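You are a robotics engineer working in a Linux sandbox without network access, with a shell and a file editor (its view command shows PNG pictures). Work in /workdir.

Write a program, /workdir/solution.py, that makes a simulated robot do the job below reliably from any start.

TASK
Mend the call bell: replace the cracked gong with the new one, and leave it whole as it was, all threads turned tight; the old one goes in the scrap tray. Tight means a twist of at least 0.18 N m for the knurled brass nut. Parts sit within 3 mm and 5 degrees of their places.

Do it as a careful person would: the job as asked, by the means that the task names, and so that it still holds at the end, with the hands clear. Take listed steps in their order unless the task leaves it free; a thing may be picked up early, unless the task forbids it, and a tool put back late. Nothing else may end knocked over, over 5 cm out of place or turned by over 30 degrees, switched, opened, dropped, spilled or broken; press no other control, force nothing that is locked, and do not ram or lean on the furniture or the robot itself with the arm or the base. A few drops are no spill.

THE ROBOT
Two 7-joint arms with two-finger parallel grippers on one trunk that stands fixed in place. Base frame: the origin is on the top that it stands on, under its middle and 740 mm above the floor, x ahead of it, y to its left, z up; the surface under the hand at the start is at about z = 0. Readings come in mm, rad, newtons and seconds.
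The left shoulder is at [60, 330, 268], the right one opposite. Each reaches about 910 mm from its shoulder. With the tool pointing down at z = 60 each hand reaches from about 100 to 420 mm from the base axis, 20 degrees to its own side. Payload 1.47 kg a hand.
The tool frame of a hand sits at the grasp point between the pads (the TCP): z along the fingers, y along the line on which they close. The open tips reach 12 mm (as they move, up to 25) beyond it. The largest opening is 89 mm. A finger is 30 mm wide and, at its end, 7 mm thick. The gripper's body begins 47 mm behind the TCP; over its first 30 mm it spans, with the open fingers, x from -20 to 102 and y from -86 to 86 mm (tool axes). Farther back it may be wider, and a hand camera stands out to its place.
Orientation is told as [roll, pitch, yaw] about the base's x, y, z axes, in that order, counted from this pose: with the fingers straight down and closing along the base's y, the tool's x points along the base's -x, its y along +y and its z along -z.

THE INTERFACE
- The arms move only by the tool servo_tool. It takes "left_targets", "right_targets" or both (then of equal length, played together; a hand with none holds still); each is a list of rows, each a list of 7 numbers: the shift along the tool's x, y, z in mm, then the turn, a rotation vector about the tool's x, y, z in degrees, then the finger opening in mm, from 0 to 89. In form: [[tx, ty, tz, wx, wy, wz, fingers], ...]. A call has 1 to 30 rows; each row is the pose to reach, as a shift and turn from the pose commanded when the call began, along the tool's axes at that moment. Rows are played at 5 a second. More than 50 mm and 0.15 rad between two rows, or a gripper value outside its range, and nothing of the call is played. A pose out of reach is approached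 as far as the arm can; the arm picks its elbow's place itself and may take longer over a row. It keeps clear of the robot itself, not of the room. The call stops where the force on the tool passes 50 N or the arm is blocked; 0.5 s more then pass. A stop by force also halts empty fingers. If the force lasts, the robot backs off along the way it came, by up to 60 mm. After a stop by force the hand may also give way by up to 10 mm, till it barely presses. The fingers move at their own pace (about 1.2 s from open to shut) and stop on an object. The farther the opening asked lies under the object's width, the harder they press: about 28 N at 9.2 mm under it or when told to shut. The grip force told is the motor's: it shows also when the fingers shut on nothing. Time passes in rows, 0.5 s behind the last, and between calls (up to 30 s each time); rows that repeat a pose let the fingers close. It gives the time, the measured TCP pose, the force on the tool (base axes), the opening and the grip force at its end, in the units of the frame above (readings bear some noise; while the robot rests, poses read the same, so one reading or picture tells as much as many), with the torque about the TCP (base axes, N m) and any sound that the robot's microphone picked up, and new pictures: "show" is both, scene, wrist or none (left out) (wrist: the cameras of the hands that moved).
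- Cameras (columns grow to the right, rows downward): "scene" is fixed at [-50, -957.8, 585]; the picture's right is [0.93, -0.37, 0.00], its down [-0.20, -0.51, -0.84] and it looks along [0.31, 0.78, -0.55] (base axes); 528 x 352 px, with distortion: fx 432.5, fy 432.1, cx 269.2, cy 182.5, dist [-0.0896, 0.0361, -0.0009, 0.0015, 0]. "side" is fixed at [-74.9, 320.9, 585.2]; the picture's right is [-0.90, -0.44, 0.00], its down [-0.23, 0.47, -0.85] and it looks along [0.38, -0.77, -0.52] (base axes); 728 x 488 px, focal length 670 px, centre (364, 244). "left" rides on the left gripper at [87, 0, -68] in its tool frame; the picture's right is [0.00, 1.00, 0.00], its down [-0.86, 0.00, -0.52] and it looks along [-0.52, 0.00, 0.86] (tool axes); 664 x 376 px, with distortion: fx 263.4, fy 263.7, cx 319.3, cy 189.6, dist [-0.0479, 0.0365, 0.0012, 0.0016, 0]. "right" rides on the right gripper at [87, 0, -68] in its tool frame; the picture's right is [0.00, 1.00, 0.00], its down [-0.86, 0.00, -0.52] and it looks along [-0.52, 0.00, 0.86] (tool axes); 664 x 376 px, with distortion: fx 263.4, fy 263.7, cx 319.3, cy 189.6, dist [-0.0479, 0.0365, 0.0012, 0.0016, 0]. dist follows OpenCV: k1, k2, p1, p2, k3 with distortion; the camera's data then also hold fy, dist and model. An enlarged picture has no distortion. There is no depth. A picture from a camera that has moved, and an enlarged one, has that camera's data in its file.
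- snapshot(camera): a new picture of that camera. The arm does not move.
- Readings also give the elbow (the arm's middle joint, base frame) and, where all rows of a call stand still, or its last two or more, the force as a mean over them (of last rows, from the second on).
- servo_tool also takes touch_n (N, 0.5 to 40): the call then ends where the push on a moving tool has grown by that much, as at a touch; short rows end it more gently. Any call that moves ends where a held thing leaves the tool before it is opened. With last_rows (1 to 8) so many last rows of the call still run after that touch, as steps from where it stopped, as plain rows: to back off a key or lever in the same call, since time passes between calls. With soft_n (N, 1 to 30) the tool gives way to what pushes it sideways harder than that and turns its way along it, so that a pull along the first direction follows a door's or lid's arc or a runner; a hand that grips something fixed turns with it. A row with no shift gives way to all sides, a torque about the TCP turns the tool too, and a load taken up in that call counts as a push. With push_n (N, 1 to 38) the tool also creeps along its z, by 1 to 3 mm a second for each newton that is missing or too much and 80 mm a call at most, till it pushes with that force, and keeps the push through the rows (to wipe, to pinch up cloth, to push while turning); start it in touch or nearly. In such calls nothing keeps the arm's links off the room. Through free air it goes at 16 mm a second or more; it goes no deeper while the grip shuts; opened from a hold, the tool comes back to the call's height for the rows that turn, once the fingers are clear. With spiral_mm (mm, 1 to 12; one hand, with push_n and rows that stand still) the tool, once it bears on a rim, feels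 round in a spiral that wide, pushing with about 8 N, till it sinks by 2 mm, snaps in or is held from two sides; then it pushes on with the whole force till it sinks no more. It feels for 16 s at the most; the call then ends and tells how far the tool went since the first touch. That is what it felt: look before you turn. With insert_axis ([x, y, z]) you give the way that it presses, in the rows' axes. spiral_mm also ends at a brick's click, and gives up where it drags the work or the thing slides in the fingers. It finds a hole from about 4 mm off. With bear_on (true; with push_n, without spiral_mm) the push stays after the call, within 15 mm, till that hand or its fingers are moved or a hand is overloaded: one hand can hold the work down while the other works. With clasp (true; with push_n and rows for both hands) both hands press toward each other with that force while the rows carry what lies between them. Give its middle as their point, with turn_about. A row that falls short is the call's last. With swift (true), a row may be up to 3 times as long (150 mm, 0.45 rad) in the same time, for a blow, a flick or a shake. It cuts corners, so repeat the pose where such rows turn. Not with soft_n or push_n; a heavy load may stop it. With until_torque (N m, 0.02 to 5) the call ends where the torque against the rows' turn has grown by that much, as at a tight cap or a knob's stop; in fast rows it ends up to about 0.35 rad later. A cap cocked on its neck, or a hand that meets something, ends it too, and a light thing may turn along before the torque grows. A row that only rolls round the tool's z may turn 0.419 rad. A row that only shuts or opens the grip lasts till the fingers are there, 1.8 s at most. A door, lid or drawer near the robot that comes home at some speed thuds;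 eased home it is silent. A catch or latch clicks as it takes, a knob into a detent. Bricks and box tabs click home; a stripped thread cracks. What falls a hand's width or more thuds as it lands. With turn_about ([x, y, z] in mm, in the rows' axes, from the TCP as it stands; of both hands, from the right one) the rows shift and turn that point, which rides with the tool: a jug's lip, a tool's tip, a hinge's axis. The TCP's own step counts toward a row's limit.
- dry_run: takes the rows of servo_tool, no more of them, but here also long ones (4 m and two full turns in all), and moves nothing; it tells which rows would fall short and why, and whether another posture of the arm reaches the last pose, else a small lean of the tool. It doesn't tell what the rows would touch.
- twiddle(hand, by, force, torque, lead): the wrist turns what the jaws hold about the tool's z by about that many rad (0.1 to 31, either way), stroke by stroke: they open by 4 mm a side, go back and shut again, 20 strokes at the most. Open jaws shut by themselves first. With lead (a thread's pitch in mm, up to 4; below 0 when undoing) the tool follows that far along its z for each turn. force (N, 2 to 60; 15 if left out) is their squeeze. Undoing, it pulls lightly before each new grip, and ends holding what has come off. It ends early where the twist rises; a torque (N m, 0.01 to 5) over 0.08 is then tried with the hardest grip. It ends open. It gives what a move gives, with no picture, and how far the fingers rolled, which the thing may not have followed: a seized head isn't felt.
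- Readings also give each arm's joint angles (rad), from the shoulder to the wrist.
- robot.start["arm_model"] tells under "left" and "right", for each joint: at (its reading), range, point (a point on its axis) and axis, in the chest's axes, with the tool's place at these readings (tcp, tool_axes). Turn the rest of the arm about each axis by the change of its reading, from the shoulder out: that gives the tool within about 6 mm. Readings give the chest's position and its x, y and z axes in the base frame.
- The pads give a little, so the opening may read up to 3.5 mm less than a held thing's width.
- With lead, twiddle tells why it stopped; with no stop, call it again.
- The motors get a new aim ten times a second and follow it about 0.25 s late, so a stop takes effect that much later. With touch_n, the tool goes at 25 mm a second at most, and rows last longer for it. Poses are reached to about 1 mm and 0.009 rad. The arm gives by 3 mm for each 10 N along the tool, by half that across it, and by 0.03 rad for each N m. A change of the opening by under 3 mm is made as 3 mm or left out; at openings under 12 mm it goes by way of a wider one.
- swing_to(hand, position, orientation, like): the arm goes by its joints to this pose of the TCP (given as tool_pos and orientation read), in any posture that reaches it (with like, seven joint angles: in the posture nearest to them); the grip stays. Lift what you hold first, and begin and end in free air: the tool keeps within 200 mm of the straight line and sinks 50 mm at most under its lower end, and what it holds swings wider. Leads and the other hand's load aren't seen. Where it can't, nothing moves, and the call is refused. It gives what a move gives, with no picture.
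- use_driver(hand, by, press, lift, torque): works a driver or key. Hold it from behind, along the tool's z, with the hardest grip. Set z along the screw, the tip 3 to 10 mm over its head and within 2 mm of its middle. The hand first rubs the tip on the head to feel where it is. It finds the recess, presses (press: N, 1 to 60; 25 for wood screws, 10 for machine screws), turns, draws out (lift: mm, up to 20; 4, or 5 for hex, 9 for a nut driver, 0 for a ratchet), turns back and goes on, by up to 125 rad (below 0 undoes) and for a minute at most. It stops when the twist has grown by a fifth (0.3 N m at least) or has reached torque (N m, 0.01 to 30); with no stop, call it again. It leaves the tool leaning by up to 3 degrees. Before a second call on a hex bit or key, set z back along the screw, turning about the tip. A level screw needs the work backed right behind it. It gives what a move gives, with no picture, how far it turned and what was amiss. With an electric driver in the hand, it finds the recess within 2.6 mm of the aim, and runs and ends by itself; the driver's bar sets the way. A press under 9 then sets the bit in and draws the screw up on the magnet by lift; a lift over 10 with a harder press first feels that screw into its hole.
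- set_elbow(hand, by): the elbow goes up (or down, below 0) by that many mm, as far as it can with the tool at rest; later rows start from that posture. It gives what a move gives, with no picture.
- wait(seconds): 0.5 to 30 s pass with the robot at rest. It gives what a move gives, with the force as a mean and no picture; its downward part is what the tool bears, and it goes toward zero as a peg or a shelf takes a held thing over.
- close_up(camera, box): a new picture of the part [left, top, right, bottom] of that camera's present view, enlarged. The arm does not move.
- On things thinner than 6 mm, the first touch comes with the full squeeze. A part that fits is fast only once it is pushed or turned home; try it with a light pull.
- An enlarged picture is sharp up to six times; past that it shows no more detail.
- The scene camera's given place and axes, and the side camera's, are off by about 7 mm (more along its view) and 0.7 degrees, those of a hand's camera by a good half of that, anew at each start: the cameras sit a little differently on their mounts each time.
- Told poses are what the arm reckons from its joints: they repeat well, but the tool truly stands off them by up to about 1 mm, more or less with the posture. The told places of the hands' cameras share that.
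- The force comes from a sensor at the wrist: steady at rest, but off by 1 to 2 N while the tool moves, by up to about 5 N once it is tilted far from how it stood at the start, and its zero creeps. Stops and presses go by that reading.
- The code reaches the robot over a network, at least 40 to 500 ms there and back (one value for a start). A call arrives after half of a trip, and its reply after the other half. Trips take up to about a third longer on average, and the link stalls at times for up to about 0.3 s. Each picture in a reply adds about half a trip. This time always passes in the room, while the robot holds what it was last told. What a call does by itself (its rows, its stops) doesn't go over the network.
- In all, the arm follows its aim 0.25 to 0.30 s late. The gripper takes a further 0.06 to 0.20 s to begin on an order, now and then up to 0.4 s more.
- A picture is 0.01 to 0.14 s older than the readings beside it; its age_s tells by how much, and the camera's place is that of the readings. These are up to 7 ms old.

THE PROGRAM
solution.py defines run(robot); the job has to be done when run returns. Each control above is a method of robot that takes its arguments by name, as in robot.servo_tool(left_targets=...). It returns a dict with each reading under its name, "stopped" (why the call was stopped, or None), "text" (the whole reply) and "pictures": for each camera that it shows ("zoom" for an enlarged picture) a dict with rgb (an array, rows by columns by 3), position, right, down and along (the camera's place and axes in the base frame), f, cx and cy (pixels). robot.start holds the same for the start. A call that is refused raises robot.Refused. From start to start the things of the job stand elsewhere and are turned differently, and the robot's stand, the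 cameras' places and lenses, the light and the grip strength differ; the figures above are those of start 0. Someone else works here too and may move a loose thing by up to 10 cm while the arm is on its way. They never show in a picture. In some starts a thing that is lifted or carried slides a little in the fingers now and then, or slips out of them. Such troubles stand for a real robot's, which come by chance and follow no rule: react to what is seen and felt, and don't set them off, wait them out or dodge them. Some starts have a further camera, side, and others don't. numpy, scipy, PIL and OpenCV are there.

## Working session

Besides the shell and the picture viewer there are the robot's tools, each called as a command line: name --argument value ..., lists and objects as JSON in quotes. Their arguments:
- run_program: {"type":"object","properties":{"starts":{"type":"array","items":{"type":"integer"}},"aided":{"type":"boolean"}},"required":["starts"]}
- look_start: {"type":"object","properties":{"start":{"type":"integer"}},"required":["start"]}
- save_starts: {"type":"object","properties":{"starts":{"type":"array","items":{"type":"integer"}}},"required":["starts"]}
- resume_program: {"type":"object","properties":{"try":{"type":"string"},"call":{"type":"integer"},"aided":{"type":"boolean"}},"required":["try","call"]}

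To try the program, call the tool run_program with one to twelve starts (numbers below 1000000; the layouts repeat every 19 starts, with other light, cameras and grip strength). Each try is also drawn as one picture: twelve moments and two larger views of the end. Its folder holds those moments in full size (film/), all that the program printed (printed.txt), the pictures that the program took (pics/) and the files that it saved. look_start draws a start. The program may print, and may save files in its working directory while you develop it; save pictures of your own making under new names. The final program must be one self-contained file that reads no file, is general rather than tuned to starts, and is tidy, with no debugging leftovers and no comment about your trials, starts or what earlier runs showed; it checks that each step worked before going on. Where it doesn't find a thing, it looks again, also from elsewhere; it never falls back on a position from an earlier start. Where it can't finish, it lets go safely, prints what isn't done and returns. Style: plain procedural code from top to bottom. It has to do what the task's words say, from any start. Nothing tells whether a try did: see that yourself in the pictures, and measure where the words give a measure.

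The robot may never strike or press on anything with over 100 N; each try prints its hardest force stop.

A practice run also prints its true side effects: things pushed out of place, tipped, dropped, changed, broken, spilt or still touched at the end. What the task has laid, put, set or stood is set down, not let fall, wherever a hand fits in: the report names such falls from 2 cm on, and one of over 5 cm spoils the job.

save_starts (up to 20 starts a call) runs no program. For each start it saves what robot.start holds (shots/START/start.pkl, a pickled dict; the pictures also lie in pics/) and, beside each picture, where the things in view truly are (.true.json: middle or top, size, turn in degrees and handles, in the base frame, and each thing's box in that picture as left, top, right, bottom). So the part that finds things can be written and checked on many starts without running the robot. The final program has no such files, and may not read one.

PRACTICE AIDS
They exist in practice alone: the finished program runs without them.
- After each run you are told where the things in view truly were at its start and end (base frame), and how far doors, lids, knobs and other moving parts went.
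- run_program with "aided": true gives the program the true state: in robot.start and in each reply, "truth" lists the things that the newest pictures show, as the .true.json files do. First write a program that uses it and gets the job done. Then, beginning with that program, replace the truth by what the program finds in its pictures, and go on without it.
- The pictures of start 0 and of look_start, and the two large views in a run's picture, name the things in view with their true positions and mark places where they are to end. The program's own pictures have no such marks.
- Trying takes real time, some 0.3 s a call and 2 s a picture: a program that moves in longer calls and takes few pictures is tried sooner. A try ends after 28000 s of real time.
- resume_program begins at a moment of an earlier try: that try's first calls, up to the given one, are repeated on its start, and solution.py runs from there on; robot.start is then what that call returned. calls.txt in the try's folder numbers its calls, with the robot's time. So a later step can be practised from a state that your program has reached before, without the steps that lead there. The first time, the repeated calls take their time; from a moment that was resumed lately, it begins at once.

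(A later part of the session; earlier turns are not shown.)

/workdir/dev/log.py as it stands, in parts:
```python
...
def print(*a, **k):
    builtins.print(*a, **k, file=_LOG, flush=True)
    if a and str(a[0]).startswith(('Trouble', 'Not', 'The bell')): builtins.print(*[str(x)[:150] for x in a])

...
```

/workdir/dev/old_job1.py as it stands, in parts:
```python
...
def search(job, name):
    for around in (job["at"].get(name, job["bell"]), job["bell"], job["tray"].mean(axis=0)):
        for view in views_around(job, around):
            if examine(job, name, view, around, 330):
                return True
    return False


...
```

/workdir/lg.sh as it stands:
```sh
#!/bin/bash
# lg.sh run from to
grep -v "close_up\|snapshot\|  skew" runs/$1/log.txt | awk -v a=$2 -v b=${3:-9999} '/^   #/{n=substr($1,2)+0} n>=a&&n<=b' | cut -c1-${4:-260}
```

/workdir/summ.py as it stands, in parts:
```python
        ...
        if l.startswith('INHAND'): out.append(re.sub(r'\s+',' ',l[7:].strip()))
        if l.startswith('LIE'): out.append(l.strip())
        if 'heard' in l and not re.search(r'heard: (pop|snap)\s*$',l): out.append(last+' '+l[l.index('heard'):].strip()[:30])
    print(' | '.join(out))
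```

```bash
cd /workdir; python3 summ.py 030
```

```text
== runs/030_start57
s4 #76 se r base[-1, -2, 0, -1, 0] | T0.13 | T0.01 | s4 #103 tw r base[0, -2, 0, 6, 0] | new gong [-0.58 -0.63 -0. ] 0.86 -0.42 | s7 #177 se r spiral base[-2, -2, 0, 0, 0] | LIE collar 0.76 [ 312.3 -381.8   19.2  115.2   93.5] [[0.36, 0.15], [0.6, -0.27], [0.39, 0.3]] | LIE collar 0.75 [ 232.6 -443.4   14.2   16.4   84.5] [[0.32, 0.03], [0.67, -0.07], [0.54, 0.11]] | LIE collar 0.74 [ 369.9 -483.    29.4  127.8   75.1] [[0.49, -0.84], [0.4, 0.23], [0.43, 0.09]] | LIE collar 0.72 [ 288.3 -530.    25.8   48.7   92. ] [[0.36, 0.35], [0.4, -0.45], [0.44, -0.15]] | LIE collar 0.67 [ 289.1 -403.    13.7  -61.1   88.5] [[0.4, 0.37], [0.42, -0.1], [0.0, 0.0]] | LIE collar 0.63 [ 3.518e+02 -4.180e+02 -4.000e-01  3.080e+01  8.850e+01] [[0.24, 1.87], [0.26, 0.66], [0.26, -0.14]] | LIE collar 0.7 [ 307.7  213.5   13.8 -154.3   61.5] [[0.46, 0.03], [0.42, 0.19], [0.57, -0.27]] | LIE collar 0.43 [ 298.3 -349.3   70.6   32.3   91.4] [[0.0, 0.0], [0.0, 0.0], [0.26, 1.71]] | LIE collar 0.41 [ 250.  -347.1   98.1  145.9   95.4] [[0.0, 0.0], [0.0, 0.0], [0.43, -0.17]] | LIE collar 0.29 [ 236.5 -357.1   74.3  -33.6   78.5] [[0.0, 0.0], [0.0, 0.0], [0.0, 0.0]] | LIE collar 0.77 [ 236.6 -434.8   14.9  -54.1   92. ] [[0.6, 0.01], [0.47, 0.42], [0.6, 0.01]] | LIE collar 0.66 [ 262.  -410.9   34.4  119.1   93.4] [[0.18, 0.06], [0.75, 0.09], [0.62, -0.4]] | LIE collar 0.78 [ 230.5 -431.3   33.6  126.1   93.5] [[0.6, -0.72], [0.49, 0.28], [0.57, 0.26]] | LIE collar 0.76 [ 317.5 -382.7   16.2   91.6   77. ] [[0.28, 0.25], [0.5, 0.07], [0.67, -0.21]] | LIE collar 0.73 [ 375.5 -489.3   30.7  -48.6   94.9] [[0.46, 0.14], [0.51, 0.03], [0.57, -0.08]] | LIE collar 0.69 [ 288.4 -530.4   27.2  110.4   80.6] [[0.44, 0.18], [0.36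, 0.43], [0.25, 0.1]] | LIE collar 0.65 [ 285.1 -404.9    3.3  -54.1   91.5] [[0.43, -0.17], [0.47, -0.19], [0.28, 0.43]] | LIE collar 0.64 [ 350.5 -416.1   -5.    30.8   88.5] [[0.24, 2.01], [0.4, -0.12], [0.21, 0.47]] | LIE collar 0.69 [315.7 216.5  15.2  23.3  86.5] [[0.29, -0.5], [0.47, 0.15], [0.61, -0.35]] | LIE collar 0.45 [ 299.  -348.5   71.    30.8   88. ] [[0.0, 0.0], [0.24, -0.02], [0.33, 1.67]] | LIE collar 0.45 [ 251.9 -346.9   96.9  147.9   96.9] [[0.0, 0.0], [0.0, 0.0], [0.46, 0.1]] | LIE collar 0.3 [ 234.9 -359.3   74.8  -37.    80. ] [[0.28, -1.28], [0.0, 0.0], [0.0, 0.0]] | LIE collar 0.67 [ 382.1 -474.2    6.9   28.8   86.5] [[0.42, -0.31], [0.35, -0.39], [0.36, 0.22]] | LIE collar 0.76 [ 236.5 -434.7   16.4  -54.1   90. ] [[0.57, 0.2], [0.67, -0.62], [0.51, -0.07]] | LIE collar 0.65 [ 262.3 -418.2    4.4  -61.1   91.4] [[0.38, 0.24], [0.51, 0.35], [0.19, -0.07]] | s8 #387 close_up {'camera': Trouble: the collar is not in sight. | LIE collar 0.79 [ 230.7 -430.4   32.3  126.1   91.5] [[0.65, -0.17], [0.47, 0.06], [0.62, -0.3]] | LIE collar 0.79 [ 236.  -438.8   32.4  -53.7   84.5] [[0.47, -0.26], [0.38, 0.04], [0.47, 0.22]] | LIE collar 0.74 [ 369.8 -483.9   30.5  127.6   81.5] [[0.51, 0.06], [0.38, 0.1], [0.38, 0.31]] | LIE collar 0.75 [ 317.2 -382.3   17.5   91.5   75. ] [[0.62, -0.23], [0.43, -0.43], [0.4, 0.03]] | LIE collar 0.73 [ 282.6 -536.8   27.  -131.1   90. ] [[0.36, 0.38], [0.38, -0.33], [0.4, 0.3]] | LIE collar 0.67 [ 282.8 -396.4   19.8  119.1   95.5] [[0.72, 0.31], [0.54, -0.29], [0.0, 0.0]] | LIE collar 0.63 [ 350.8 -416.3    6.4   30.8   88.5] [[0.39, 0.22], [0.32, 0.86], [0.36, 0.12]] | LIE collar 0.7 [ 306.9  211.2   16.4 -154.3   63.5] [[0.46, 0.11], [0.43, 0.59], [0.68, -0.43]] | LIE collar 0.41 [ 297.9 -349.2   70.1   37.3   95.4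] [[0.35, 0.16], [0.0, 0.0], [0.0, 0.0]] | LIE collar 0.47 [ 258.3 -346.    97.8  161.9   93.5] [[0.0, 0.0], [0.35, 0.01], [0.69, 0.26]] | LIE collar 0.3 [ 235.8 -360.9   82.2  -39.    80. ] [[0.19, -0.23], [0.0, 0.0], [0.0, 0.0]] | LIE collar 0.71 [ 380.5 -478.7   20.2   16.3   88.5] [[0.46, -0.02], [0.36, -0.7], [0.51, -0.43]] | LIE collar 0.67 [ 264.7 -418.1    8.2  -61.1   91.4] [[0.19, 0.12], [0.33, 0.35], [0.43, 0.05]] | s8 #501 close_up {'camera': Trouble: the collar is not in sight. | LIE collar 0.77 [ 228.7 -433.8   28.   134.6   92. ] [[0.5, 0.81], [0.44, 0.25], [0.6, 0.4]] | LIE collar 0.75 [ 316.1 -381.8   16.5   97.    76.5] [[0.39, -0.15], [0.58, -0.23], [0.5, -0.55]] | LIE collar 0.74 [ 370.3 -484.6   25.7  136.6   86.6] [[0.49, 0.39], [0.49, 0.29], [0.49, -0.5]] | LIE collar 0.73 [ 281.  -536.1   28.7 -136.6   91.5] [[0.38, 0.24], [0.47, -0.08], [0.53, -0.1]] | LIE collar 0.65 [ 286.6 -403.5    5.2  -61.1   90. ] [[0.53, 0.11], [0.44, -0.07], [0.0, 0.0]] | LIE collar 0.64 [ 352.  -418.3   -0.9   30.3   86.5] [[0.4, -0.41], [0.4, 0.37], [0.28, -0.05]] | LIE collar 0.71 [ 307.   209.6   18.5 -154.3   63.5] [[0.46, 0.1], [0.44, 0.32], [0.74, -0.12]] | LIE collar 0.44 [ 297.6 -349.4   71.6   32.3   91.4] [[0.0, 0.0], [0.18, 0.01], [0.26, 1.06]] | LIE collar 0.42 [ 251.6 -348.9  101.6  168.9   91.4] [[0.0, 0.0], [0.0, 0.0], [0.64, -0.53]] | LIE collar 0.3 [ 229.  -354.9   77.4  145.4   98.4] [[0.47, -0.18], [0.0, 0.0], [0.0, 0.0]] | LIE collar 0.68 [ 374.2 -478.7    3.2 -151.    93.5] [[0.46, 0.37], [0.35, -0.28], [0.35, 0.58]] | LIE collar 0.66 [ 268.7 -414.9    6.2  -61.1   91.4] [[0.18, 0.37], [0.31, 0.09], [0.5, 0.08]] | s8 #600 close_up {'camera': Trouble: the collar is not in sight. | LIE collar 0.79 [ 235.4 -439.    29.9  -48.6   88. ] [[0.36, 0.47], [0.64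, -0.13], [0.53, -0.03]] | LIE collar 0.76 [ 316.8 -382.    17.1   93.6   76.5] [[0.4, 0.07], [0.54, 0.12], [0.6, -0.49]] | LIE collar 0.74 [ 377.7 -479.1   30.1   24.9   96.9] [[0.56, -0.26], [0.38, -1.21], [0.51, -0.1]] | LIE collar 0.7 [ 292.2 -539.1   27.7  -70.    91.5] [[0.57, 0.3], [0.36, 0.84], [0.42, 0.07]] | LIE collar 0.64 [ 283.1 -407.9   13.4  -54.1   91.5] [[0.46, -0.17], [0.32, -0.02], [0.0, 0.0]] | LIE collar 0.64 [ 351.7 -418.3    0.8   30.8   86.5] [[0.42, -0.04], [0.38, 1.01], [0.19, -0.29]] | LIE collar 0.69 [315.5 216.3  15.9  23.3  86.5] [[0.24, -0.81], [0.49, 0.16], [0.57, -0.19]] | LIE collar 0.45 [ 298.7 -348.9   72.1   33.7   98.9] [[0.0, 0.0], [0.0, 0.0], [0.26, 0.55]] | LIE collar 0.49 [ 265.6 -348.5  102.4  171.3   86.5] [[0.21, 0.04], [0.26, 0.31], [0.35, -0.2]] | LIE collar 0.29 [ 234.  -360.    79.1  -35.4   80.6] [[0.25, -0.59], [0.0, 0.0], [0.0, 0.0]] | LIE collar 0.67 [ 264.  -417.9    8.4  -61.1   91.5] [[0.47, 0.09], [0.58, 0.03], [0.0, 0.0]] | LIE collar 0.75 [ 238.  -433.6   19.6  -57.6   90. ] [[0.46, -0.05], [0.64, 0.2], [0.51, -0.0]] | s8 #699 close_up {'camera': Trouble: the collar is not in sight. | LIE collar 0.79 [ 230.7 -431.6   33.5  126.1   93.5] [[0.46, -0.41], [0.61, -0.16], [0.68, -0.17]] | LIE collar 0.78 [ 229.5 -433.    29.   131.1   91.5] [[0.65, 0.21], [0.29, 0.74], [0.62, -0.8]] | LIE collar 0.76 [ 316.9 -381.9   18.2   91.5   76.5] [[0.62, -0.41], [0.53, -0.1], [0.39, -0.08]] | LIE collar 0.74 [ 376.  -489.3   29.3  -48.2   94.9] [[0.61, -0.12], [0.58, -0.52], [0.5, 0.31]] | LIE collar 0.73 [ 281.5 -536.2   28.1 -135.1   92. ] [[0.61, 0.02], [0.32, -0.3], [0.39, 0.15]] | LIE collar 0.67 [ 275.  -401.5   14.5  126.1   93.5] [[0.0, 0.0], [0.47, -0.46], [0.58, -0.14]] | LIE collar 0.64 [ 351.3 -416.3    2.7   30.8   88.5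] [[0.28, 0.06], [0.49, 0.4], [0.47, -0.06]] | LIE collar 0.69 [314.3 217.1  14.8  25.3  88.5] [[0.6, -0.44], [0.47, 0.12], [0.28, -0.73]] | LIE collar 0.41 [ 295.4 -350.4   73.5   28.8   86.5] [[0.42, -0.06], [0.0, 0.0], [0.0, 0.0]] | LIE collar 0.5 [ 264.6 -349.7   98.6 -176.7   91.4] [[0.33, -0.37], [0.0, 0.0], [0.19, 0.03]] | LIE collar 0.29 [ 233.8 -358.8   76.3  -40.5   80. ] [[0.0, 0.0], [0.0, 0.0], [0.24, 0.0]] | LIE collar 0.69 [ 380.8 -477.2   12.3   21.8   88. ] [[0.42, 0.93], [0.46, -0.27], [0.32, -0.16]] | LIE collar 0.66 [ 265.2 -417.4    1.9  -61.1   91.4] [[0.35, 0.4], [0.0, 0.0], [0.21, 1.4]] | s8 #814 close_up {'camera': Trouble: the collar is not in sight. | LIE collar 0.8 [ 230.7 -431.1   32.9  126.1   91.5] [[0.57, 0.49], [0.46, -0.01], [0.6, -0.72]] | LIE collar 0.76 [ 316.7 -383.     9.6   90.    76.5] [[0.74, -0.16], [0.4, -0.19], [0.53, 0.57]] | LIE collar 0.74 [ 369.9 -482.3   27.4  133.1   86.5] [[0.6, 0.05], [0.56, -0.51], [0.47, 0.54]] | LIE collar 0.73 [ 287.8 -529.6   27.    43.2   90. ] [[0.53, 0.22], [0.31, 0.15], [0.42, 0.02]] | LIE collar 0.65 [ 282.9 -397.1   21.8  126.1   93.5] [[0.0, 0.0], [0.62, 0.03], [0.47, 0.06]] | LIE collar 0.63 [ 353.  -419.1   -1.3   30.3   84.5] [[0.26, -0.04], [0.36, -0.26], [0.5, -0.01]] | LIE collar 0.7 [313.9 217.8  12.6  17.9  83. ] [[0.58, -0.02], [0.47, 0.11], [0.35, -1.02]] | LIE collar 0.43 [ 297.6 -349.    71.6   33.8   95.5] [[0.22, 0.63], [0.0, 0.0], [0.0, 0.0]] | LIE collar 0.42 [ 254.5 -350.4  105.   168.9   98.4] [[0.46, -0.43], [0.0, 0.0], [0.0, 0.0]] | LIE collar 0.28 [ 235.9 -349.6   58.3  -21.    82. ] [[0.0, 0.0], [0.0, 0.0], [0.31, -0.06]] | LIE collar 0.69 [ 380.9 -476.6   12.    21.8   90. ] [[0.33, -0.1], [0.44, -0.33], [0.47, -0.23]] | LIE collar 0.66 [ 263.6 -417.4   10.3  -61.1   88.5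] [[0.6, 0.06], [0.46, 0.11], [0.0, 0.0]] | LIE collar 0.76 [ 235.9 -435.2   15.7  -50.6   93.5] [[0.53, 0.24], [0.56, 0.22], [0.62, 0.17]] | s8 #919 close_up {'camera': Trouble: the collar is not in sight.
== runs/030_start58
T0.04 | new gong [-0.44 -0.5 -0. ] 0.88 -0.32 | collar [-0.04 -0.3 -0. ] 0.99 -0.16 | nut [-0.39 -0.53 0. ] 0.93 -0.14 | s9 #194 tw r base[0, 2, 0, 6, 0] | T0.27 | T0.28 | past-snug 7 | cap [ 0.58 -0.43 -0. ] 0.93 -0.14
== runs/030_start59
T0.09 | new gong [-0.7 -0.04 0. ] 0.96 -0.28 | LIE collar 0.8 [ 267.4 -373.9   14.8   97.4   83.1] [[0.53, -0.35], [0.51, 0.26], [0.32, -0.31]] | LIE collar 0.81 [ 362.4 -375.4   15.7   82.5   84.5] [[0.35, -0.14], [0.72, -0.26], [0.61, 0.02]] | LIE collar 0.81 [ 268.6 -382.9   15.2  -82.5   88. ] [[0.38, -0.17], [0.5, -0.27], [0.5, -0.05]] | LIE collar 0.79 [ 363.5 -378.3   28.7   81.4   93.4] [[0.4, -0.15], [0.64, -0.2], [0.6, -0.08]] | LIE collar 0.73 [ 359.8 -507.1    9.6  -86.4   92. ] [[0.43, 0.1], [0.26, 0.39], [0.61, -0.25]] | LIE collar 0.75 [ 262.8 -506.4    4.7 -104.3   86.5] [[0.46, -0.03], [0.33, 0.05], [0.51, 0.25]] | LIE collar 0.66 [ 376.7 -435.9  -11.9   -2.    93.5] [[0.6, -0.03], [0.18, 0.19], [0.44, 0.09]] | LIE collar 0.55 [364.3 224.9  -2.1 -47.1  77. ] [[0.44, 0.2], [0.21, 0.05], [0.43, 0.2]] | LIE collar 0.39 [ 279.1 -354.2   66.5  -28.8   86.5] [[0.28, -1.58], [0.0, 0.0], [0.19, -0.04]] | LIE collar 0.48 [ 271.2 -308.2   69.1  139.1   81.1] [[0.22, 1.74], [0.0, 0.0], [0.32, -0.53]] | LIE collar 0.44 [ 332.6 -348.2   50.    -2.    91.5] [[0.36, -0.07], [0.0, 0.0], [0.42, 0.42]] | LIE collar 0.49 [ 375.2 -373.1    7.   100.8   88. ] [[0.0, 0.0], [0.32, -0.74], [0.31, -0.35]] | LIE collar 0.73 [ 372.7 -489.    14.     0.    97. ] [[0.51, 0.09], [0.38, -0.24], [0.5, 0.44]] | s8 #283 close_up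 {'camera': Trouble: the collar is not in sight. | LIE collar 0.81 [ 268.  -376.7   27.5   90.3   85.1] [[0.43, 0.25], [0.43, -0.1], [0.54, -0.19]] | LIE collar 0.8 [ 360.7 -384.3   17.8  -97.3   95.5] [[0.57, 0.55], [0.67, 0.13], [0.61, 0.12]] | LIE collar 0.8 [ 268.8 -383.1   14.9  -80.5   88. ] [[0.44, 0.08], [0.53, -0.43], [0.44, 0.02]] | LIE collar 0.8 [ 361.  -384.    17.   -97.3   95.5] [[0.36, 0.19], [0.67, -0.01], [0.61, -0.24]] | s8 #331 se r Trouble: the right hand met something. | LIE collar 0.82 [ 266.9 -371.1   27.6   98.8   93.5] [[0.29, -0.28], [0.49, -0.09], [0.28, 0.02]] | LIE collar 0.81 [ 363.  -368.    28.3   82.9   93.5] [[0.43, -0.02], [0.72, -0.38], [0.57, 0.04]] | LIE collar 0.78 [ 365.8 -483.5   18.1  112.2   75.1] [[0.6, -0.03], [0.36, -0.25], [0.82, 0.08]] | LIE collar 0.75 [ 257.4 -488.3    7.9 -172.8   88. ] [[0.39, 0.99], [0.32, 0.23], [0.53, -0.14]] | LIE collar 0.5 [ 362.7 -351.1   93.5   10.5   85.1] [[0.43, -0.28], [0.18, 0.03], [0.0, 0.0]] | LIE collar 0.64 [ 304.5 -349.1  103.9    3.5   97. ] [[0.57, -0.43], [0.0, 0.0], [0.6, 0.08]] | LIE collar 0.54 [365.1 225.3  -2.8 -43.5  80.5] [[0.43, 0.31], [0.19, 0.04], [0.46, 0.57]] | LIE collar 0.4 [ 277.8 -346.1   61.4    5.5   95. ] [[0.19, -0.02], [0.0, 0.0], [0.0, 0.0]] | LIE collar 0.48 [ 280.3 -311.7   76.7   -8.9   83.1] [[0.68, 0.05], [0.25, -0.01], [0.0, 0.0]] | LIE collar 0.54 [ 341.9 -357.4   22.8    2.    91.5] [[0.32, 0.96], [0.32, 0.16], [0.0, 0.0]] | LIE collar 0.48 [ 374.4 -355.4   19.   138.5   93.5] [[0.0, 0.0], [0.33, -0.08], [0.24, -0.86]] | LIE collar 0.67 [ 380.4 -473.2   10.4    2.    92. ] [[0.32, 0.03], [0.28, 0.59], [0.58, 0.04]] | s8 #434 close_up {'camera': Trouble: the collar is not in sight. | LIE collar 0.81 [ 361.1 -368.1   29.1   91.4   93.5] [[0.38, 0.62], [0.54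, -0.42], [0.33, -0.29]] | LIE collar 0.8 [ 268.  -378.4   15.1  -75.5   93.4] [[0.51, 0.04], [0.44, 0.29], [0.51, 0.06]] | LIE collar 0.76 [ 365.9 -483.3   20.1  112.2   75.1] [[0.24, 0.03], [0.35, -0.04], [0.78, 0.06]] | LIE collar 0.74 [ 257.4 -488.7    7.3 -170.8   90. ] [[0.81, -0.3], [0.56, 0.02], [0.39, -0.2]] | LIE collar 0.53 [ 359.9 -350.9   92.5    1.5   92. ] [[0.51, 0.16], [0.25, 1.44], [0.25, 0.08]] | LIE collar 0.64 [ 302.8 -348.9  105.9    1.5   98.9] [[0.58, -0.21], [0.0, 0.0], [0.4, -0.7]] | LIE collar 0.57 [363.6 224.6  -2.2 -54.3  73.1] [[0.43, -0.16], [0.0, 0.0], [0.46, 0.49]] | LIE collar 0.38 [ 282.1 -350.4   55.3    1.5   91.5] [[0.35, 0.68], [0.0, 0.0], [0.0, 0.0]] | LIE collar 0.44 [ 273.9 -324.9   92.    -2.    93.5] [[0.44, 0.05], [0.0, 0.0], [0.31, -0.6]] | LIE collar 0.49 [ 379.1 -360.1   34.   -19.9   91.5] [[0.35, 0.52], [0.22, 0.7], [0.24, 0.31]] | LIE collar 0.65 [ 375.2 -473.6    2.2  172.8   86.5] [[0.36, 0.76], [0.18, 0.93], [0.85, -0.13]] | s8 #527 close_up {'camera': Trouble: the collar is not in sight. | LIE collar 0.8 [ 268.8 -377.1   17.6  -79.    93.5] [[0.57, -0.32], [0.72, -0.28], [0.72, -0.07]] | LIE collar 0.81 [ 266.5 -368.9   15.3  100.8   90. ] [[0.64, 0.19], [0.43, 0.14], [0.51, -0.22]] | LIE collar 0.81 [ 362.5 -377.4   26.1  -98.8   86.5] [[0.58, 0.02], [0.54, 0.02], [0.42, 0.11]] | LIE collar 0.73 [ 364.8 -487.7    9.4  113.7   91.5] [[0.42, -0.11], [0.51, -0.15], [0.6, -0.19]] | LIE collar 0.74 [ 266.8 -487.9   10.3    8.9   85. ] [[0.24, -0.41], [0.64, 0.49], [0.47, 0.06]] | LIE collar 0.53 [ 355.7 -349.5   90.8   43.2   95.5] [[0.0, 0.0], [0.21, 0.09], [0.47, -0.16]] | LIE collar 0.63 [ 304.4 -348.7  104.1    3.4   96.9] [[0.47, 0.49], [0.0, 0.0], [0.44, -0.15]] | LIE collar 0.55 [ 3.576e+02  2.283e+02 -2.000e-01  1.643e+02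  9.140e+01] [[0.42, 0.15], [0.0, 0.0], [0.46, 0.04]] | LIE collar 0.39 [ 278.5 -349.9   58.2   -7.    96.9] [[0.0, 0.0], [0.0, 0.0], [0.36, 0.52]] | LIE collar 0.39 [ 261.4 -325.6   88.4 -163.9   83.1] [[0.29, 0.76], [0.0, 0.0], [0.19, -0.22]] | LIE collar 0.43 [ 335.  -347.    33.5 -170.8   83. ] [[0.33, 0.04], [0.0, 0.0], [0.14, 0.06]] | LIE collar 0.47 [ 379.4 -362.2   29.2  -23.4   90. ] [[0.43, 0.56], [0.21, 0.46], [0.21, 0.39]] | LIE collar 0.66 [ 373.9 -472.9   -1.7  169.3   83. ] [[0.35, -0.46], [0.24, 0.64], [0.68, -0.04]] | s8 #641 close_up {'camera': Trouble: the collar is not in sight. | LIE collar 0.8 [ 266.6 -369.1   15.7  100.8   92. ] [[0.51, -0.12], [0.61, 0.22], [0.35, -0.46]] | LIE collar 0.8 [ 362.  -377.4   29.9  -93.8   93.4] [[0.47, 0.47], [0.71, 0.02], [0.4, -0.18]] | LIE collar 0.73 [ 364.9 -488.1    2.1  115.2   84.5] [[0.47, 0.15], [0.51, -0.02], [0.5, -0.18]] | LIE collar 0.73 [ 267.9 -500.8    4.9 -102.3   83.1] [[0.58, -0.1], [0.57, -0.38], [0.42, 0.25]] | LIE collar 0.5 [ 358.4 -349.   100.1   -3.5   81. ] [[0.0, 0.0], [0.24, -0.01], [0.44, 0.43]] | LIE collar 0.64 [ 3.792e+02 -4.370e+02  2.000e-01  2.000e+00  9.200e+01] [[0.49, -0.02], [0.26, 0.54], [0.29, -0.05]] | LIE collar 0.53 [363.4 224.2  -1.2 -52.2  75.1] [[0.46, 0.55], [0.0, 0.0], [0.44, 0.13]] | LIE collar 0.34 [ 279.7 -353.5   48.9   -9.4   92. ] [[0.0, 0.0], [0.0, 0.0], [0.36, 0.65]] | LIE collar 0.49 [ 278.  -316.7   78.6  -80.9   90. ] [[0.17, 0.05], [0.24, 0.06], [0.28, -0.28]] | LIE collar 0.54 [ 351.7 -354.3    8.7    2.    90. ] [[0.0, 0.0], [0.29, 1.24], [0.36, 0.84]] | LIE collar 0.52 [ 373.  -359.4   34.2  137.    93.5] [[0.49, -0.02], [0.29, 0.01], [0.21, 0.08]] | LIE collar 0.67 [ 371.9 -473.2   -8.1 -179.8   90. ] [[0.53, 0.15], [0.28, 1.01], [0.42, -0.03]] | s8 #740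 close_up {'camera': Trouble: the collar is not in sight.
== runs/030_start61
T0.08 | new gong [ 0.05 -0.32 0. ] 0.92 -0.42 | collar [ 0.1 -0.93 0. ] 0.54 -0.23 | s8 #186 close_up {'camera': Trouble: the collar is not on its seat. | LIE collar 1.09 [ 107.9 -419.7    9.   100.8   86.5] [[0.97, -0.37], [1.0, -0.36], [1.0, -0.46]] | s8 #216 se r Trouble: the collar came down on something else. | LIE collar 1.16 [ 152.4 -527.8    0.9   60.2    4. ] [[0.94, 0.12], [0.99, 0.15], [1.0, 0.01]] | collar [ 0.25 0.16 -0. ] 0.99 -0.09 | s9 #260 se r Trouble: the right hand met something. | nut [-0.3 0.24 -0. ] 0.89 -0.12 | s9 #279 se r base[-1, -2, 0, 1, 0] | s9 #281 tw r base[-1, 3, 0, -2, 0] | s10 #304 se r base[0, 0, 0, 4, 0] | T0.26 | T0.28 | past-snug 8 | cap [ 0.2 -0.45 -0. ] 0.88 -0.11
== runs/030_start63
T0.1 | T0.02 | LIE new gong 1.12 [ 320.6 -227.4   -0.5    0.     0. ] [[0.93, -0.26], [1.0, -0.22], [0.93, -0.18]] | new gong [-0.1 0.39 0. ] 0.94 -0.48 | s7 #182 se r spiral base[-3, -7, 0, -1, 0] | collar [0.44 0.44 0. ] 0.99 -0.16 | nut [-0.56 0.68 0. ] 0.88 -0.09 | T0.22 | T0.24 | past-snug 8 | cap [-0.34 0.29 -0. ] 0.94 -0.11
== runs/030_start64
T0.1 | T0.01 | new gong [-0.73 0.14 -0. ] 0.82 -0.4 | s7 #184 se r spiral base[-3, 1, 0, 0, 0] | collar [-0.01 0.3 -0. ] 0.94 -0.09 | nut [-0.08 0.31 -0. ] 0.97 -0.15 | s9 #226 tw r base[-1, 0, 0, -7, 0] | T0.28 | T0.27 | past-snug 10 | cap [ 0.29 0.09 -0. ] 0.97 -0.15
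== runs/030_start66
T0.1 | T0.03 | s4 #107 tw r base[-2, -1, 0, 4, 0] | s4 #108 tw r base[2, -1, 0, 4, 0] | new gong [-0.15 0.36 -0. ] 0.92 -0.28 | LIE collar 0.79 [ 238.8 -314.3   13.7   93.6   75. ] [[0.6, -0.31], [0.56, 0.21], [0.44, -0.27]] | LIE collar 0.76 [ 332.9 -343.7   27.2 -110.2   90. ] [[0.44, -0.05], [0.75, 0.21], [0.6, -0.35]] | LIE collar 0.76 [ 218.7 -426.6   28.4    5.    82. ] [[0.44, 0.24], [0.69, -0.34], [0.33, 0.46]] | LIE collar 0.74 [ 319.9 -449.7   23.9  -25.3   93.5] [[0.75, -0.01], [0.31, 0.16], [0.62, 0.38]] | LIE collar 0.75 [ 206.8 -425.4   19.9  174.8   95. ] [[0.74, -0.37], [0.69, -0.45], [0.32, 0.62]] | s8 #227 se r Trouble: the right hand met something. | LIE collar 0.75 [ 218.3 -426.1   16.    -8.5   81.6] [[0.65, 0.09], [0.61, 0.25], [0.38, 0.09]] | s8 #251 se r Trouble: the right hand met something. | s8 #259 se r Trouble: the right hand met something. | s8 #267 se r Trouble: the right hand met something. | s8 #276 se r Trouble: the right hand met something. | s8 #288 se r Trouble: the fingers did not close on the collar.
== runs/030_start69
T0.11 | T0.01 | s7 #156 se r Trouble: the right hand met something. | LIE new gong 1.12 [ 3.659e+02 -1.440e+02 -3.000e-01  1.800e+02  2.000e+00] [[0.94, -0.32], [0.99, -0.27], [0.92, -0.22]] | new gong [ 0.23 0.03 -0. ] 0.89 -0.52 | collar [-0.4 0.43 0. ] 0.99 -0.11 | nut [-0.31 0.1 0. ] 0.97 -0.08 | T0.27 | T0.26 | past-snug 13 | cap [ 0.56 0.36 -0. ] 0.89 -0.08
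== runs/030_start70
T0.17 | T0.01 | new gong [0.17 0.19 0. ] 0.9 -0.3 | collar [-0.41 0.08 0. ] 0.96 -0.1 | nut [-0.01 0.22 0. ] 0.94 -0.1 | s9 #213 se r spiral base[-2, -3, 0, 1, 0] | s9 #214 tw r base[0, 3, 0, -3, 0] | T0.26 | T0.28 | past-snug 8 | cap [-0.08 0.2 -0. ] 0.96 -0.08
== runs/030_start71
s3 #36 se r Trouble: the right hand met something. | s3 #57 se r Trouble: the right hand met something. | T0.13 | T0.0 | new gong [-0.37 0.6 0. ] 0.85 -0.17 | collar [-0.32 0.52 -0. ] 0.97 -0.07 | nut [-0.08 0.35 -0. ] 0.85 -0.11 | s9 #260 se l spiral base[-3, 2, 0, 0, 0] | s9 #261 tw l base[2, 5, 0, -7, 0] | s9 #263 tw l base[-1, 0, 0, -7, 0] | T0.27 | T0.25 | past-snug 18 | cap [ 0.25 0.3 -0. ] 0.88 -0.07
== runs/030_start72
T0.06 | s7 #143 se r Trouble: the right hand met something. | LIE new gong 1.14 [ 298.1 -217.3   -2.     0.     0. ] [[1.0, -0.12], [1.0, -0.12], [0.93, -0.04]] | new gong [-0.14 -0.56 0. ] 0.9 -0.3 | collar [-0.46 -0.16 0. ] 1.0 -0.13 | LIE nut 0.84 [ 282.4 -391.    23.9   23.    82. ] [[0.58, -0.72], [0.67, 0.14], [0.36, -0.11]] | LIE nut 0.84 [ 256.2 -387.9   24.9  140.5   84.6] [[0.4, -0.48], [0.5, -0.31], [0.68, 0.01]] | LIE nut 0.83 [ 307.1 -483.8    9.5  106.3   93.5] [[0.71, -0.29], [0.69, -0.43], [0.74, -0.32]] | LIE nut 0.79 [ 282.4 -384.7   43.8 -111.3   90. ] [[0.56, 0.03], [0.5, 0.07], [0.67, 0.26]] | LIE nut 0.83 [ 256.3 -387.6   26.4  138.5   90. ] [[0.68, -0.43], [0.53, -0.11], [0.62, -0.16]] | s9 #253 se r Trouble: the right hand met something. | s9 #261 se r Trouble: the right hand met something. | LIE nut 0.77 [ 287.  -382.9   12.9   72.    86.5] [[0.56, -0.25], [0.46, -0.5], [0.19, -0.4]] | LIE nut 0.81 [ 253.1 -373.8    5.4 -147.5   95.5] [[0.39, 0.08], [0.53, 0.01], [0.38, 0.11]] | LIE nut 0.81 [ 310.7 -493.     8.   -63.    88.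 ] [[0.6, -0.37], [0.64, -0.4], [0.81, -0.26]] | s9 #298 se r Trouble: the right hand met something. | LIE nut 0.79 [ 287.1 -384.6   10.2   68.6   77.6] [[0.39, -0.11], [0.43, -0.76], [0.61, -0.33]] | LIE nut 0.84 [ 256.4 -388.9   27.1  145.5   90. ] [[0.61, -0.04], [0.46, 0.35], [0.51, -0.21]] | LIE nut 0.83 [ 306.4 -484.5    8.   115.2   93.5] [[0.85, -0.06], [0.62, -0.18], [0.65, -0.41]] | LIE nut 0.76 [ 284.  -389.6   27.9 -113.2   92. ] [[0.46, -0.05], [0.56, 0.08], [0.35, 0.13]] | LIE nut 0.85 [ 256.3 -388.5   25.3  144.    92. ] [[0.61, -0.02], [0.58, 0.19], [0.61, -0.1]] | LIE nut 0.77 [ 286.4 -381.2    8.1   79.    86.6] [[0.53, 0.17], [0.6, -0.59], [0.0, 0.0]] | LIE nut 0.86 [ 262.8 -395.4   16.9  -43.2   88. ] [[0.67, 0.14], [0.31, 0.21], [0.49, 0.05]] | LIE nut 0.73 [ 260.9 -381.8   29.6  -43.2   83. ] [[0.26, -0.02], [0.35, -0.22], [0.76, 0.22]] | LIE nut 0.82 [ 307.1 -483.9   10.5  111.7   95.5] [[0.76, -0.46], [0.79, -0.35], [0.51, -0.24]] | s9 #385 close_up {'camera': Trouble: the nut is not where it was seen. | LIE nut 0.77 [ 280.8 -378.1   53.1  108.2   92. ] [[0.69, 0.06], [0.71, 0.03], [0.39, 0.3]] | LIE nut 0.84 [ 281.7 -393.1   22.8   18.3   81.6] [[0.47, -0.04], [0.62, 0.32], [0.43, -0.83]] | LIE nut 0.77 [ 255.1 -373.    21.9 -127.7   92. ] [[0.26, 0.63], [0.69, 0.38], [0.6, -0.81]] | LIE nut 0.83 [ 310.2 -493.4    8.4  -72.    86.5] [[0.57, -0.55], [0.82, 0.17], [0.51, -0.44]] | LIE nut 0.56 [ 420.8  -17.    -7.5 -147.9   77. ] [[0.43, -0.1], [0.26, -0.36], [0.36, -0.05]] | LIE nut 0.86 [ 265.6 -364.2   17.3 -179.8   92. ] [[0.53, -0.09], [0.6, -0.12], [0.64, 0.32]] | LIE nut 0.59 [ 174.1  -10.     2.1 -154.9   95.5] [[0.47, 0.01], [0.46, -0.34], [0.46, 0.26]] | LIE nut 0.6 [ 478.3 -534.1   -4.  -159.2   73.6] [[0.56, -0.39], [0.29, -0.13], [0.24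, -0.14]] | LIE nut 0.65 [ 251.  -390.4   43.6  140.5   83. ] [[0.46, 0.14], [0.26, 0.01], [0.57, 0.01]] | LIE nut 0.61 [ 248.4 -423.9   55.8  163.9   86.5] [[0.5, 0.12], [0.0, 0.0], [0.53, -0.52]] | LIE nut 0.56 [ 289.2 -373.1   46.7 -160.4   95.5] [[0.57, 0.44], [0.67, -0.29], [0.35, 0.37]] | s9 #488 close_up {'camera': Trouble: the nut is not in sight. | LIE nut 0.77 [ 286.6 -392.5   32.8  -68.5   90. ] [[0.42, -0.4], [0.46, 0.01], [0.36, 0.05]] | LIE nut 0.82 [ 255.3 -388.7   23.2  -77.9   88. ] [[0.64, -0.2], [0.79, -0.41], [0.42, 0.04]] | s9 #514 se r Trouble: the right hand met something.
== runs/030_start73
T0.09 | s4 #90 tw r base[-1, -2, 0, 1, 0] | new gong [0.27 0.27 0. ] 0.86 -0.31 | collar [-0.33 0.11 0. ] 0.97 -0.09 | nut [-0.18 0.47 -0. ] 0.97 -0.12 | s9 #193 tw r base[-2, 0, 0, -7, 0] | T0.25 | T0.27 | past-snug 12 | cap [ 0.07 0.42 -0. ] 0.93 -0.09
```

```bash
cd /workdir && python3 - <<'E'
s=open('summ.py').read()
s=s.replace("if l.startswith('LIE'): out.append(l.strip())","if l.startswith('LIE'): out.append(re.sub(r'\\s+',' ',l.strip()) if float(re.search(r'\\d\\.\\d+',l)[0])>0.9 else 'x')")
s=s.replace("print(' | '.join(out))","print(' | '.join(out)[:1500])")
open('summ.py','w').write(s)
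E
./lg.sh 030_start61 168 262 200 | grep -v dry_run
```

```text
   #168 se r t495 295.0 -473.4 68.3 -106.6 -0.2 F 0.5 -0.3 0.0 Tz 0.0 w 37.3 g 0 | 
   #169 se r t498 295.4 -473.4 28.3 -106.6 0.3 F 1.1 -0.9 1.9 Tz -0.01 w 37.3 g 1 | 
      TRUE red collar [292, -478, 8] y-120 t0; cracked gong [284, -510, 21] y-81 t10
SEEN collar [ 296.1  -474.91    0.      0.      0.  ] 0.6 -0.0
   #171 se r t500 295.2 -474.5 28.0 -106.5 -0.1 F 0.8 1.0 4.2 Tz -0.01 w 37.3 g 1 | 
      TRUE red collar [292, -479, 8] y-120 t0; cracked gong [284, -511, 21] y-81 t10; scrap tray [286, -510, 15] y-121 t0
   #172 se r t501 296.5 -475.5 28.0 -106.6 -0.1 F -0.4 1.0 4.5 Tz -0.01 w 37.3 g 1 | 
      TRUE red collar [293, -480, 8] y-120 t0; cracked gong [285, -512, 21] y-81 t10; scrap tray [287, -511, 15] y-121 t0
   #173 se r t503 296.5 -475.4 28.0 -106.6 -0.1 F 0.1 0.3 3.8 Tz 0.0 w 37.3 g 0 | 
   #174 se r t505 296.2 -475.0 28.8 -106.6 0.1 F 0.4 0.0 4.2 Tz 0.0 w 21.9 g 27 | 
      TRUE red collar [293, -485, 8] y-121 t0; cracked gong [285, -517, 22] y-82 t10; scrap tray [288, -511, 15] y-121 t0
HELD {'name': 'collar', 'middle': array([-0.10938324,  0.        , 24.29982983]), 'square': np.True_, 'tilt': 0.0}
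   #175 se r t507 295.8 -475.0 35.2 -106.6 0.1 F 0.7 -0.2 -0.7 Tz 0.0 w 21.9 g 28 | 
      TRUE red collar [293, -485, 15] y-121 t0; cracked gong [284, -518, 25] y-81 t16
   #176 se r t510 269.3 -333.6 119.3 -106.7 0.2 F 0.7 -0.4 -0.1 Tz 0.0 w 21.9 g 28 | 
      TRUE red collar [267, -343, 99] y-121 t0; cracked gong [287, -517, 17] y-75 t0
BELL [ 270.13 -333.51] 0.88 -0.09
INHAND collar [ 0.1  -0.93  0.  ] 0.54 -0.23
   #179 se r t513 269.4 -333.7 112.2 -106.1 -0.3 F 0.7 -0.3 -0.1 Tz 0.0 w 21.9 g 28 | 
      TRUE red collar [267, -343, 92] y-121 t1
   #180 se r t515 270.1 -333.1 104.0 -106.1 -0.3 F 0.5 -0.7 0.3 Tz 0.01 w 21.9 g 28 | stopped in row 7 (right hand): touch
      TRUE red collar [268, -342, 83] y-121 t1
LANDED collar [ 0.87  0.2  28.2 ]
   #181 se r t524 265.9 -336.3 72.4 -106.5 1.2 F 0.2 -0.4 1.1 Tz -0.01 w 21.3 g 28 | the right tool went since the first touch: [-4.3, -3.3, -31.4] / stopped in row 3 (right hand): it sank and bears a
      TRUE gong [270, -332, 34] y-37 t2; red collar [263, -346, 53] y-112 t41
LANDED collar [-3.33 -3.   -3.4 ]
   #182 se r t525 265.9 -336.3 72.4 -106.6 1.2 F 0.5 -0.3 0.1 Tz -0.01 w 34.3 g 0 | 
      TRUE gong [270, -332, 34] y-37 t0; red collar [109, -423, 11] y12 t90
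   #183 se r t527 266.0 -336.5 130.3 -106.6 1.2 F 0.7 -0.4 -0.1 Tz 0.0 w 34.3 g 0 | 
      TRUE red collar [109, -423, 10] y12 t90
   #184 se r t529 269.8 -333.4 129.9 -106.6 0.0 F 0.5 -0.5 -0.3 Tz -0.01 w 37.3 g 0 | 
BELL [ 270.   -333.21] 0.93 -0.14
POST collar [-5.93  1.77  4.58] 0.54 0.13
Trouble: the collar is not on its seat.
   #189 se r t533 269.9 -333.5 129.9 -106.6 -0.2 F 0.5 -0.3 -0.2 Tz 0.0 w 37.3 g 0 | 
   #190 se r t536 275.4 -332.7 279.5 -110.7 0.2 F 0.4 -0.5 -0.2 Tz 0.0 w 88.8 g 0 | 
   #192 se r t541 275.3 -333.5 320.4 -0.9 25.1 F 0.5 -0.4 0.0 Tz 0.01 w 88.8 g 0 | 
   #194 se r t547 274.8 -332.6 280.0 109.0 0.1 F 0.9 -0.1 0.0 Tz -0.01 w 88.8 g 0 | 
PATCHES [(np.float64(1.45), [107.0, -425.0, 7.0]), (np.float64(1.01), [272.0, -441.0, 7.0]), (np.float64(0.89), [271.0, -400.0, 87.0]), (np.float64(0.75), [362.0, -491.0, 7.0]), (np.float64(0.62), [32
   #196 se r t552 154.6 -523.2 279.8 46.4 -0.0 F 0.5 -0.2 -0.1 Tz 0.0 w 88.8 g 0 | 
   #198 se r t558 155.5 -523.0 320.5 -63.6 24.9 F 0.6 -0.1 -0.1 Tz -0.02 w 88.8 g 0 | 
   #200 se r t563 155.5 -522.7 280.3 -173.9 -0.1 F 0.4 -0.1 0.1 Tz 0.0 w 88.8 g 0 | 
LIE collar 1.09 [ 107.9 -419.7    9.   100.8   86.5] [[0.97, -0.37], [1.0, -0.36], [1.0, -0.46]]
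CHOSE 16.9 [ 110.  -430.7   33.   -79.2  -36. ] 18.8
   #203 se r t571 110.3 -430.7 129.7 -79.3 -36.2 F 0.7 -0.2 -0.2 Tz 0.01 w 36.7 g 0 | 
SEEN collar [ 107.83 -420.65   10.67  100.8    90.  ] 0.99 -0.11
   #205 se r t573 109.6 -431.6 72.6 -79.3 -36.1 F 0.5 -0.2 -0.1 Tz 0.0 w 36.7 g 0 | 
   #206 se r t576 109.9 -432.1 33.8 -79.2 -35.7 F 0.5 -0.6 -0.4 Tz -0.01 w 36.7 g 0 | 
SEEN collar [ 107.44 -418.96   10.67  100.8    90.  ] 0.99 0.23
   #208 se r t578 109.7 -430.9 32.9 -79.2 -35.7 F 0.4 -0.3 -0.3 Tz -0.01 w 36.7 g 0 | 
   #209 se r t579 109.6 -429.1 32.8 -78.7 -36.4 F 0.5 -0.3 -0.5 Tz 0.0 w 36.7 g 0 | 
   #210 se r t580 109.1 -429.9 32.6 -79.3 -35.7 F 0.5 0.0 -0.2 Tz 0.0 w 36.7 g 0 | 
   #211 se r t582 109.6 -430.1 32.6 -79.3 -35.7 F 0.5 -0.1 -0.3 Tz 0.0 w 21.9 g 28 | 
      TRUE red collar [109, -423, 10] y11 t90
HELD {'name': 'collar', 'middle': array([ 7.23303503,  0.        , 21.8016677 ]), 'square': np.False_, 'tilt': np.float64(54.30467506318402)}
   #212 se r t584 109.4 -429.9 41.0 -79.3 -35.7 F 0.3 -0.2 -0.5 Tz -0.01 w 21.9 g 28 | 
      TRUE red collar [109, -423, 19] y11 t90
CHOSE 24.0 [ 131.3 -544.9   11.5   23.9   54. ] 30
   #215 se r t592 131.6 -544.9 48.8 23.8 54.3 F 0.4 0.1 0.5 Tz -0.05 w 21.9 g 28 | 
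      TRUE red collar [153, -536, 43] y114 t1
   #216 se r t594 131.0 -545.6 26.9 23.8 54.2 F 0.2 -0.1 1.6 Tz -0.05 w 21.9 g 28 | stopped in row 7 (right hand): touch
      TRUE red collar [152, -536, 21] y114 t1
Trouble: the collar came down on something else.
   #219 se r t597 131.4 -545.4 34.9 23.8 54.3 F 0.2 0.2 -0.1 Tz -0.07 w 21.9 g 28 | 
      TRUE red collar [153, -536, 29] y114 t1
CHOSE 15.0 [ 129.5 -533.7   11.5   -6.1   54. ] 30
   #221 se r t601 129.9 -533.9 49.1 -6.0 54.2 F 0.4 0.4 0.2 Tz -0.08 w 21.9 g 28 | 
      TRUE red collar [153, -536, 43] y84 t1
   #222 se r t603 129.3 -534.0 26.4 -6.1 54.2 F -0.2 0.0 1.0 Tz -0.07 w 21.9 g 28 | stopped in row 7 (right hand): touch
      TRUE red collar [152, -536, 21] y84 t1
   #223 se r t604 129.5 -533.9 26.4 -6.0 54.2 F 0.4 -0.1 0.5 Tz -0.05 w 21.9 g 28 | stopped in row 2 (right hand): touch
      TRUE red collar [153, -536, 21] y84 t1
   #224 se r t606 129.7 -533.9 26.4 -6.0 54.2 F 0.4 0.2 0.0 Tz -0.05 w 34.8 g 0 | 
      TRUE red collar [153, -528, 5] y85 t0
   #225 se r t609 129.6 -533.1 129.9 -6.1 54.2 F 0.7 0.3 0.2 Tz -0.08 w 34.8 g 0 | 
   #226 se r t613 129.0 -534.8 280.3 38.9 0.2 F 0.8 -0.1 -0.3 Tz -0.01 w 88.8 g 0 | 
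   #228 se r t618 129.5 -534.1 319.4 -71.0 25.2 F 0.8 -0.4 -0.2 Tz -0.03 w 88.8 g 0 | 
   #230 se r t624 129.2 -533.8 280.3 -181.4 -0.1 F 0.7 -0.4 0.2 Tz -0.02 w 88.8 g 0 | 
PATCHES [(np.float64(2.89), [152.0, -528.0, 7.0]), (np.float64(0.9), [313.0, -590.0, 7.0]), (np.float64(0.82), [216.0, -535.0, 7.0]), (np.float64(0.65), [376.0, -486.0, 7.0]), (np.float64(0.61), [283.
   #232 se r t627 151.8 -528.2 280.1 -175.1 -0.1 F 0.6 -0.3 -0.1 Tz -0.02 w 88.8 g 0 | 
   #234 se r t633 152.5 -528.4 320.2 -65.1 24.9 F 1.0 -0.3 -0.1 Tz -0.05 w 88.8 g 0 | 
   #236 se r t638 152.4 -528.4 279.7 44.9 -0.0 F 0.8 0.1 -0.2 Tz 0.0 w 88.8 g 0 | 
LIE collar 1.16 [ 152.4 -527.8    0.9   60.2    4. ] [[0.94, 0.12], [0.99, 0.15], [1.0, 0.01]]
CHOSE 0.8 [ 152.2 -528.    27.9   40.     0. ] 16.3
   #239 se r t644 151.8 -528.2 130.0 40.0 0.1 F 1.0 -0.4 -0.1 Tz -0.01 w 37.5 g 0 | 
SEEN collar [ 151.99 -528.63    0.     60.21    0.  ] 1.0 0.13
   #241 se r t646 151.7 -529.3 68.4 40.0 -0.1 F 1.2 -0.4 0.5 Tz -0.01 w 37.5 g 0 | 
   #242 se r t649 152.0 -528.4 27.7 40.0 -0.1 F 0.8 -0.1 -0.3 Tz -0.01 w 37.5 g 0 | 
SEEN collar [ 152.01 -528.54    0.     60.21    0.  ] 0.94 0.06
   #244 se r t652 152.0 -528.4 27.7 40.0 -0.1 F 0.8 -0.4 0.2 Tz -0.01 w 21.6 g 27 | 
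HELD {'name': 'collar', 'middle': array([-0.06210387,  0.        , 23.20030418]), 'square': np.True_, 'tilt': 0.0}
   #245 se r t653 151.9 -528.4 35.3 40.0 -0.1 F 1.1 -0.3 -0.1 Tz -0.02 w 21.6 g 28 | 
      TRUE red collar [153, -527, 12] y85 t0
   #246 se r t657 271.1 -333.3 119.5 39.9 0.1 F 0.4 -0.5 -0.1 Tz 0.0 w 21.6 g 28 | 
      TRUE red collar [271, -332, 96] y85 t0
BELL [ 269.77 -332.77] 0.79 -0.01
INHAND collar [ 0.25  0.16 -0.  ] 0.99 -0.09
   #249 se r t660 269.7 -333.1 110.6 39.9 0.1 F 0.7 -0.1 -0.2 Tz -0.01 w 21.6 g 28 | 
      TRUE red collar [270, -332, 87] y85 t0
   #250 se r t665 270.0 -333.3 74.7 39.9 0.1 F 0.6 -0.3 0.8 Tz 0.01 w 21.6 g 28 | stopped in row 20 (right hand): touch
      TRUE red collar [270, -332, 52] y85 t0
LANDED collar [ 0.38 -0.61 -0.  ]
LANDED collar [ 0.38 -0.61 -0.  ]
   #251 se r t666 270.0 -333.4 74.7 39.9 0.1 F 0.6 -0.3 0.2 Tz 0.0 w 34.3 g 0 | 
      TRUE red collar [270, -333, 52] y85 t0
   #252 se r t668 269.6 -333.0 130.7 39.9 -0.3 F 0.8 -0.1 0.1 Tz -0.01 w 34.3 g 0 | 
   #253 se r t670 269.8 -333.2 128.9 39.9 0.1 F 0.5 -0.3 0.1 Tz -0.01 w 37.5 g 0 | 
BELL [ 269.77 -332.84] 0.85 0.01
POST collar [ 0.5  -0.6  -0.38] 0.96 0.17
STEP 9 screw_nut after call 255
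CHOSE 1.3 [ 413.  -164.5   27.8   55.1    0. ] 12.0
   #257 se r t675 413.0 -163.4 130.7 55.2 0.3 F 0.9 -0.6 0.0 Tz -0.01 w 41.6 g 0 | 
SEEN nut [ 412.61 -164.32    0.      0.      0.  ] 0.76 0.01
   #259 se r t677 412.4 -165.9 67.3 55.2 -0.3 F 0.9 0.0 0.0 Tz 0.0 w 41.6 g 0 | 
   #260 se r t679 413.2 -163.4 39.3 55.2 -0.1 F 0.6 -0.4 0.0 Tz 0.0 w 41.6 g 0 | stopped in row 8 (right hand): touch
Trouble: the right hand met something.
```

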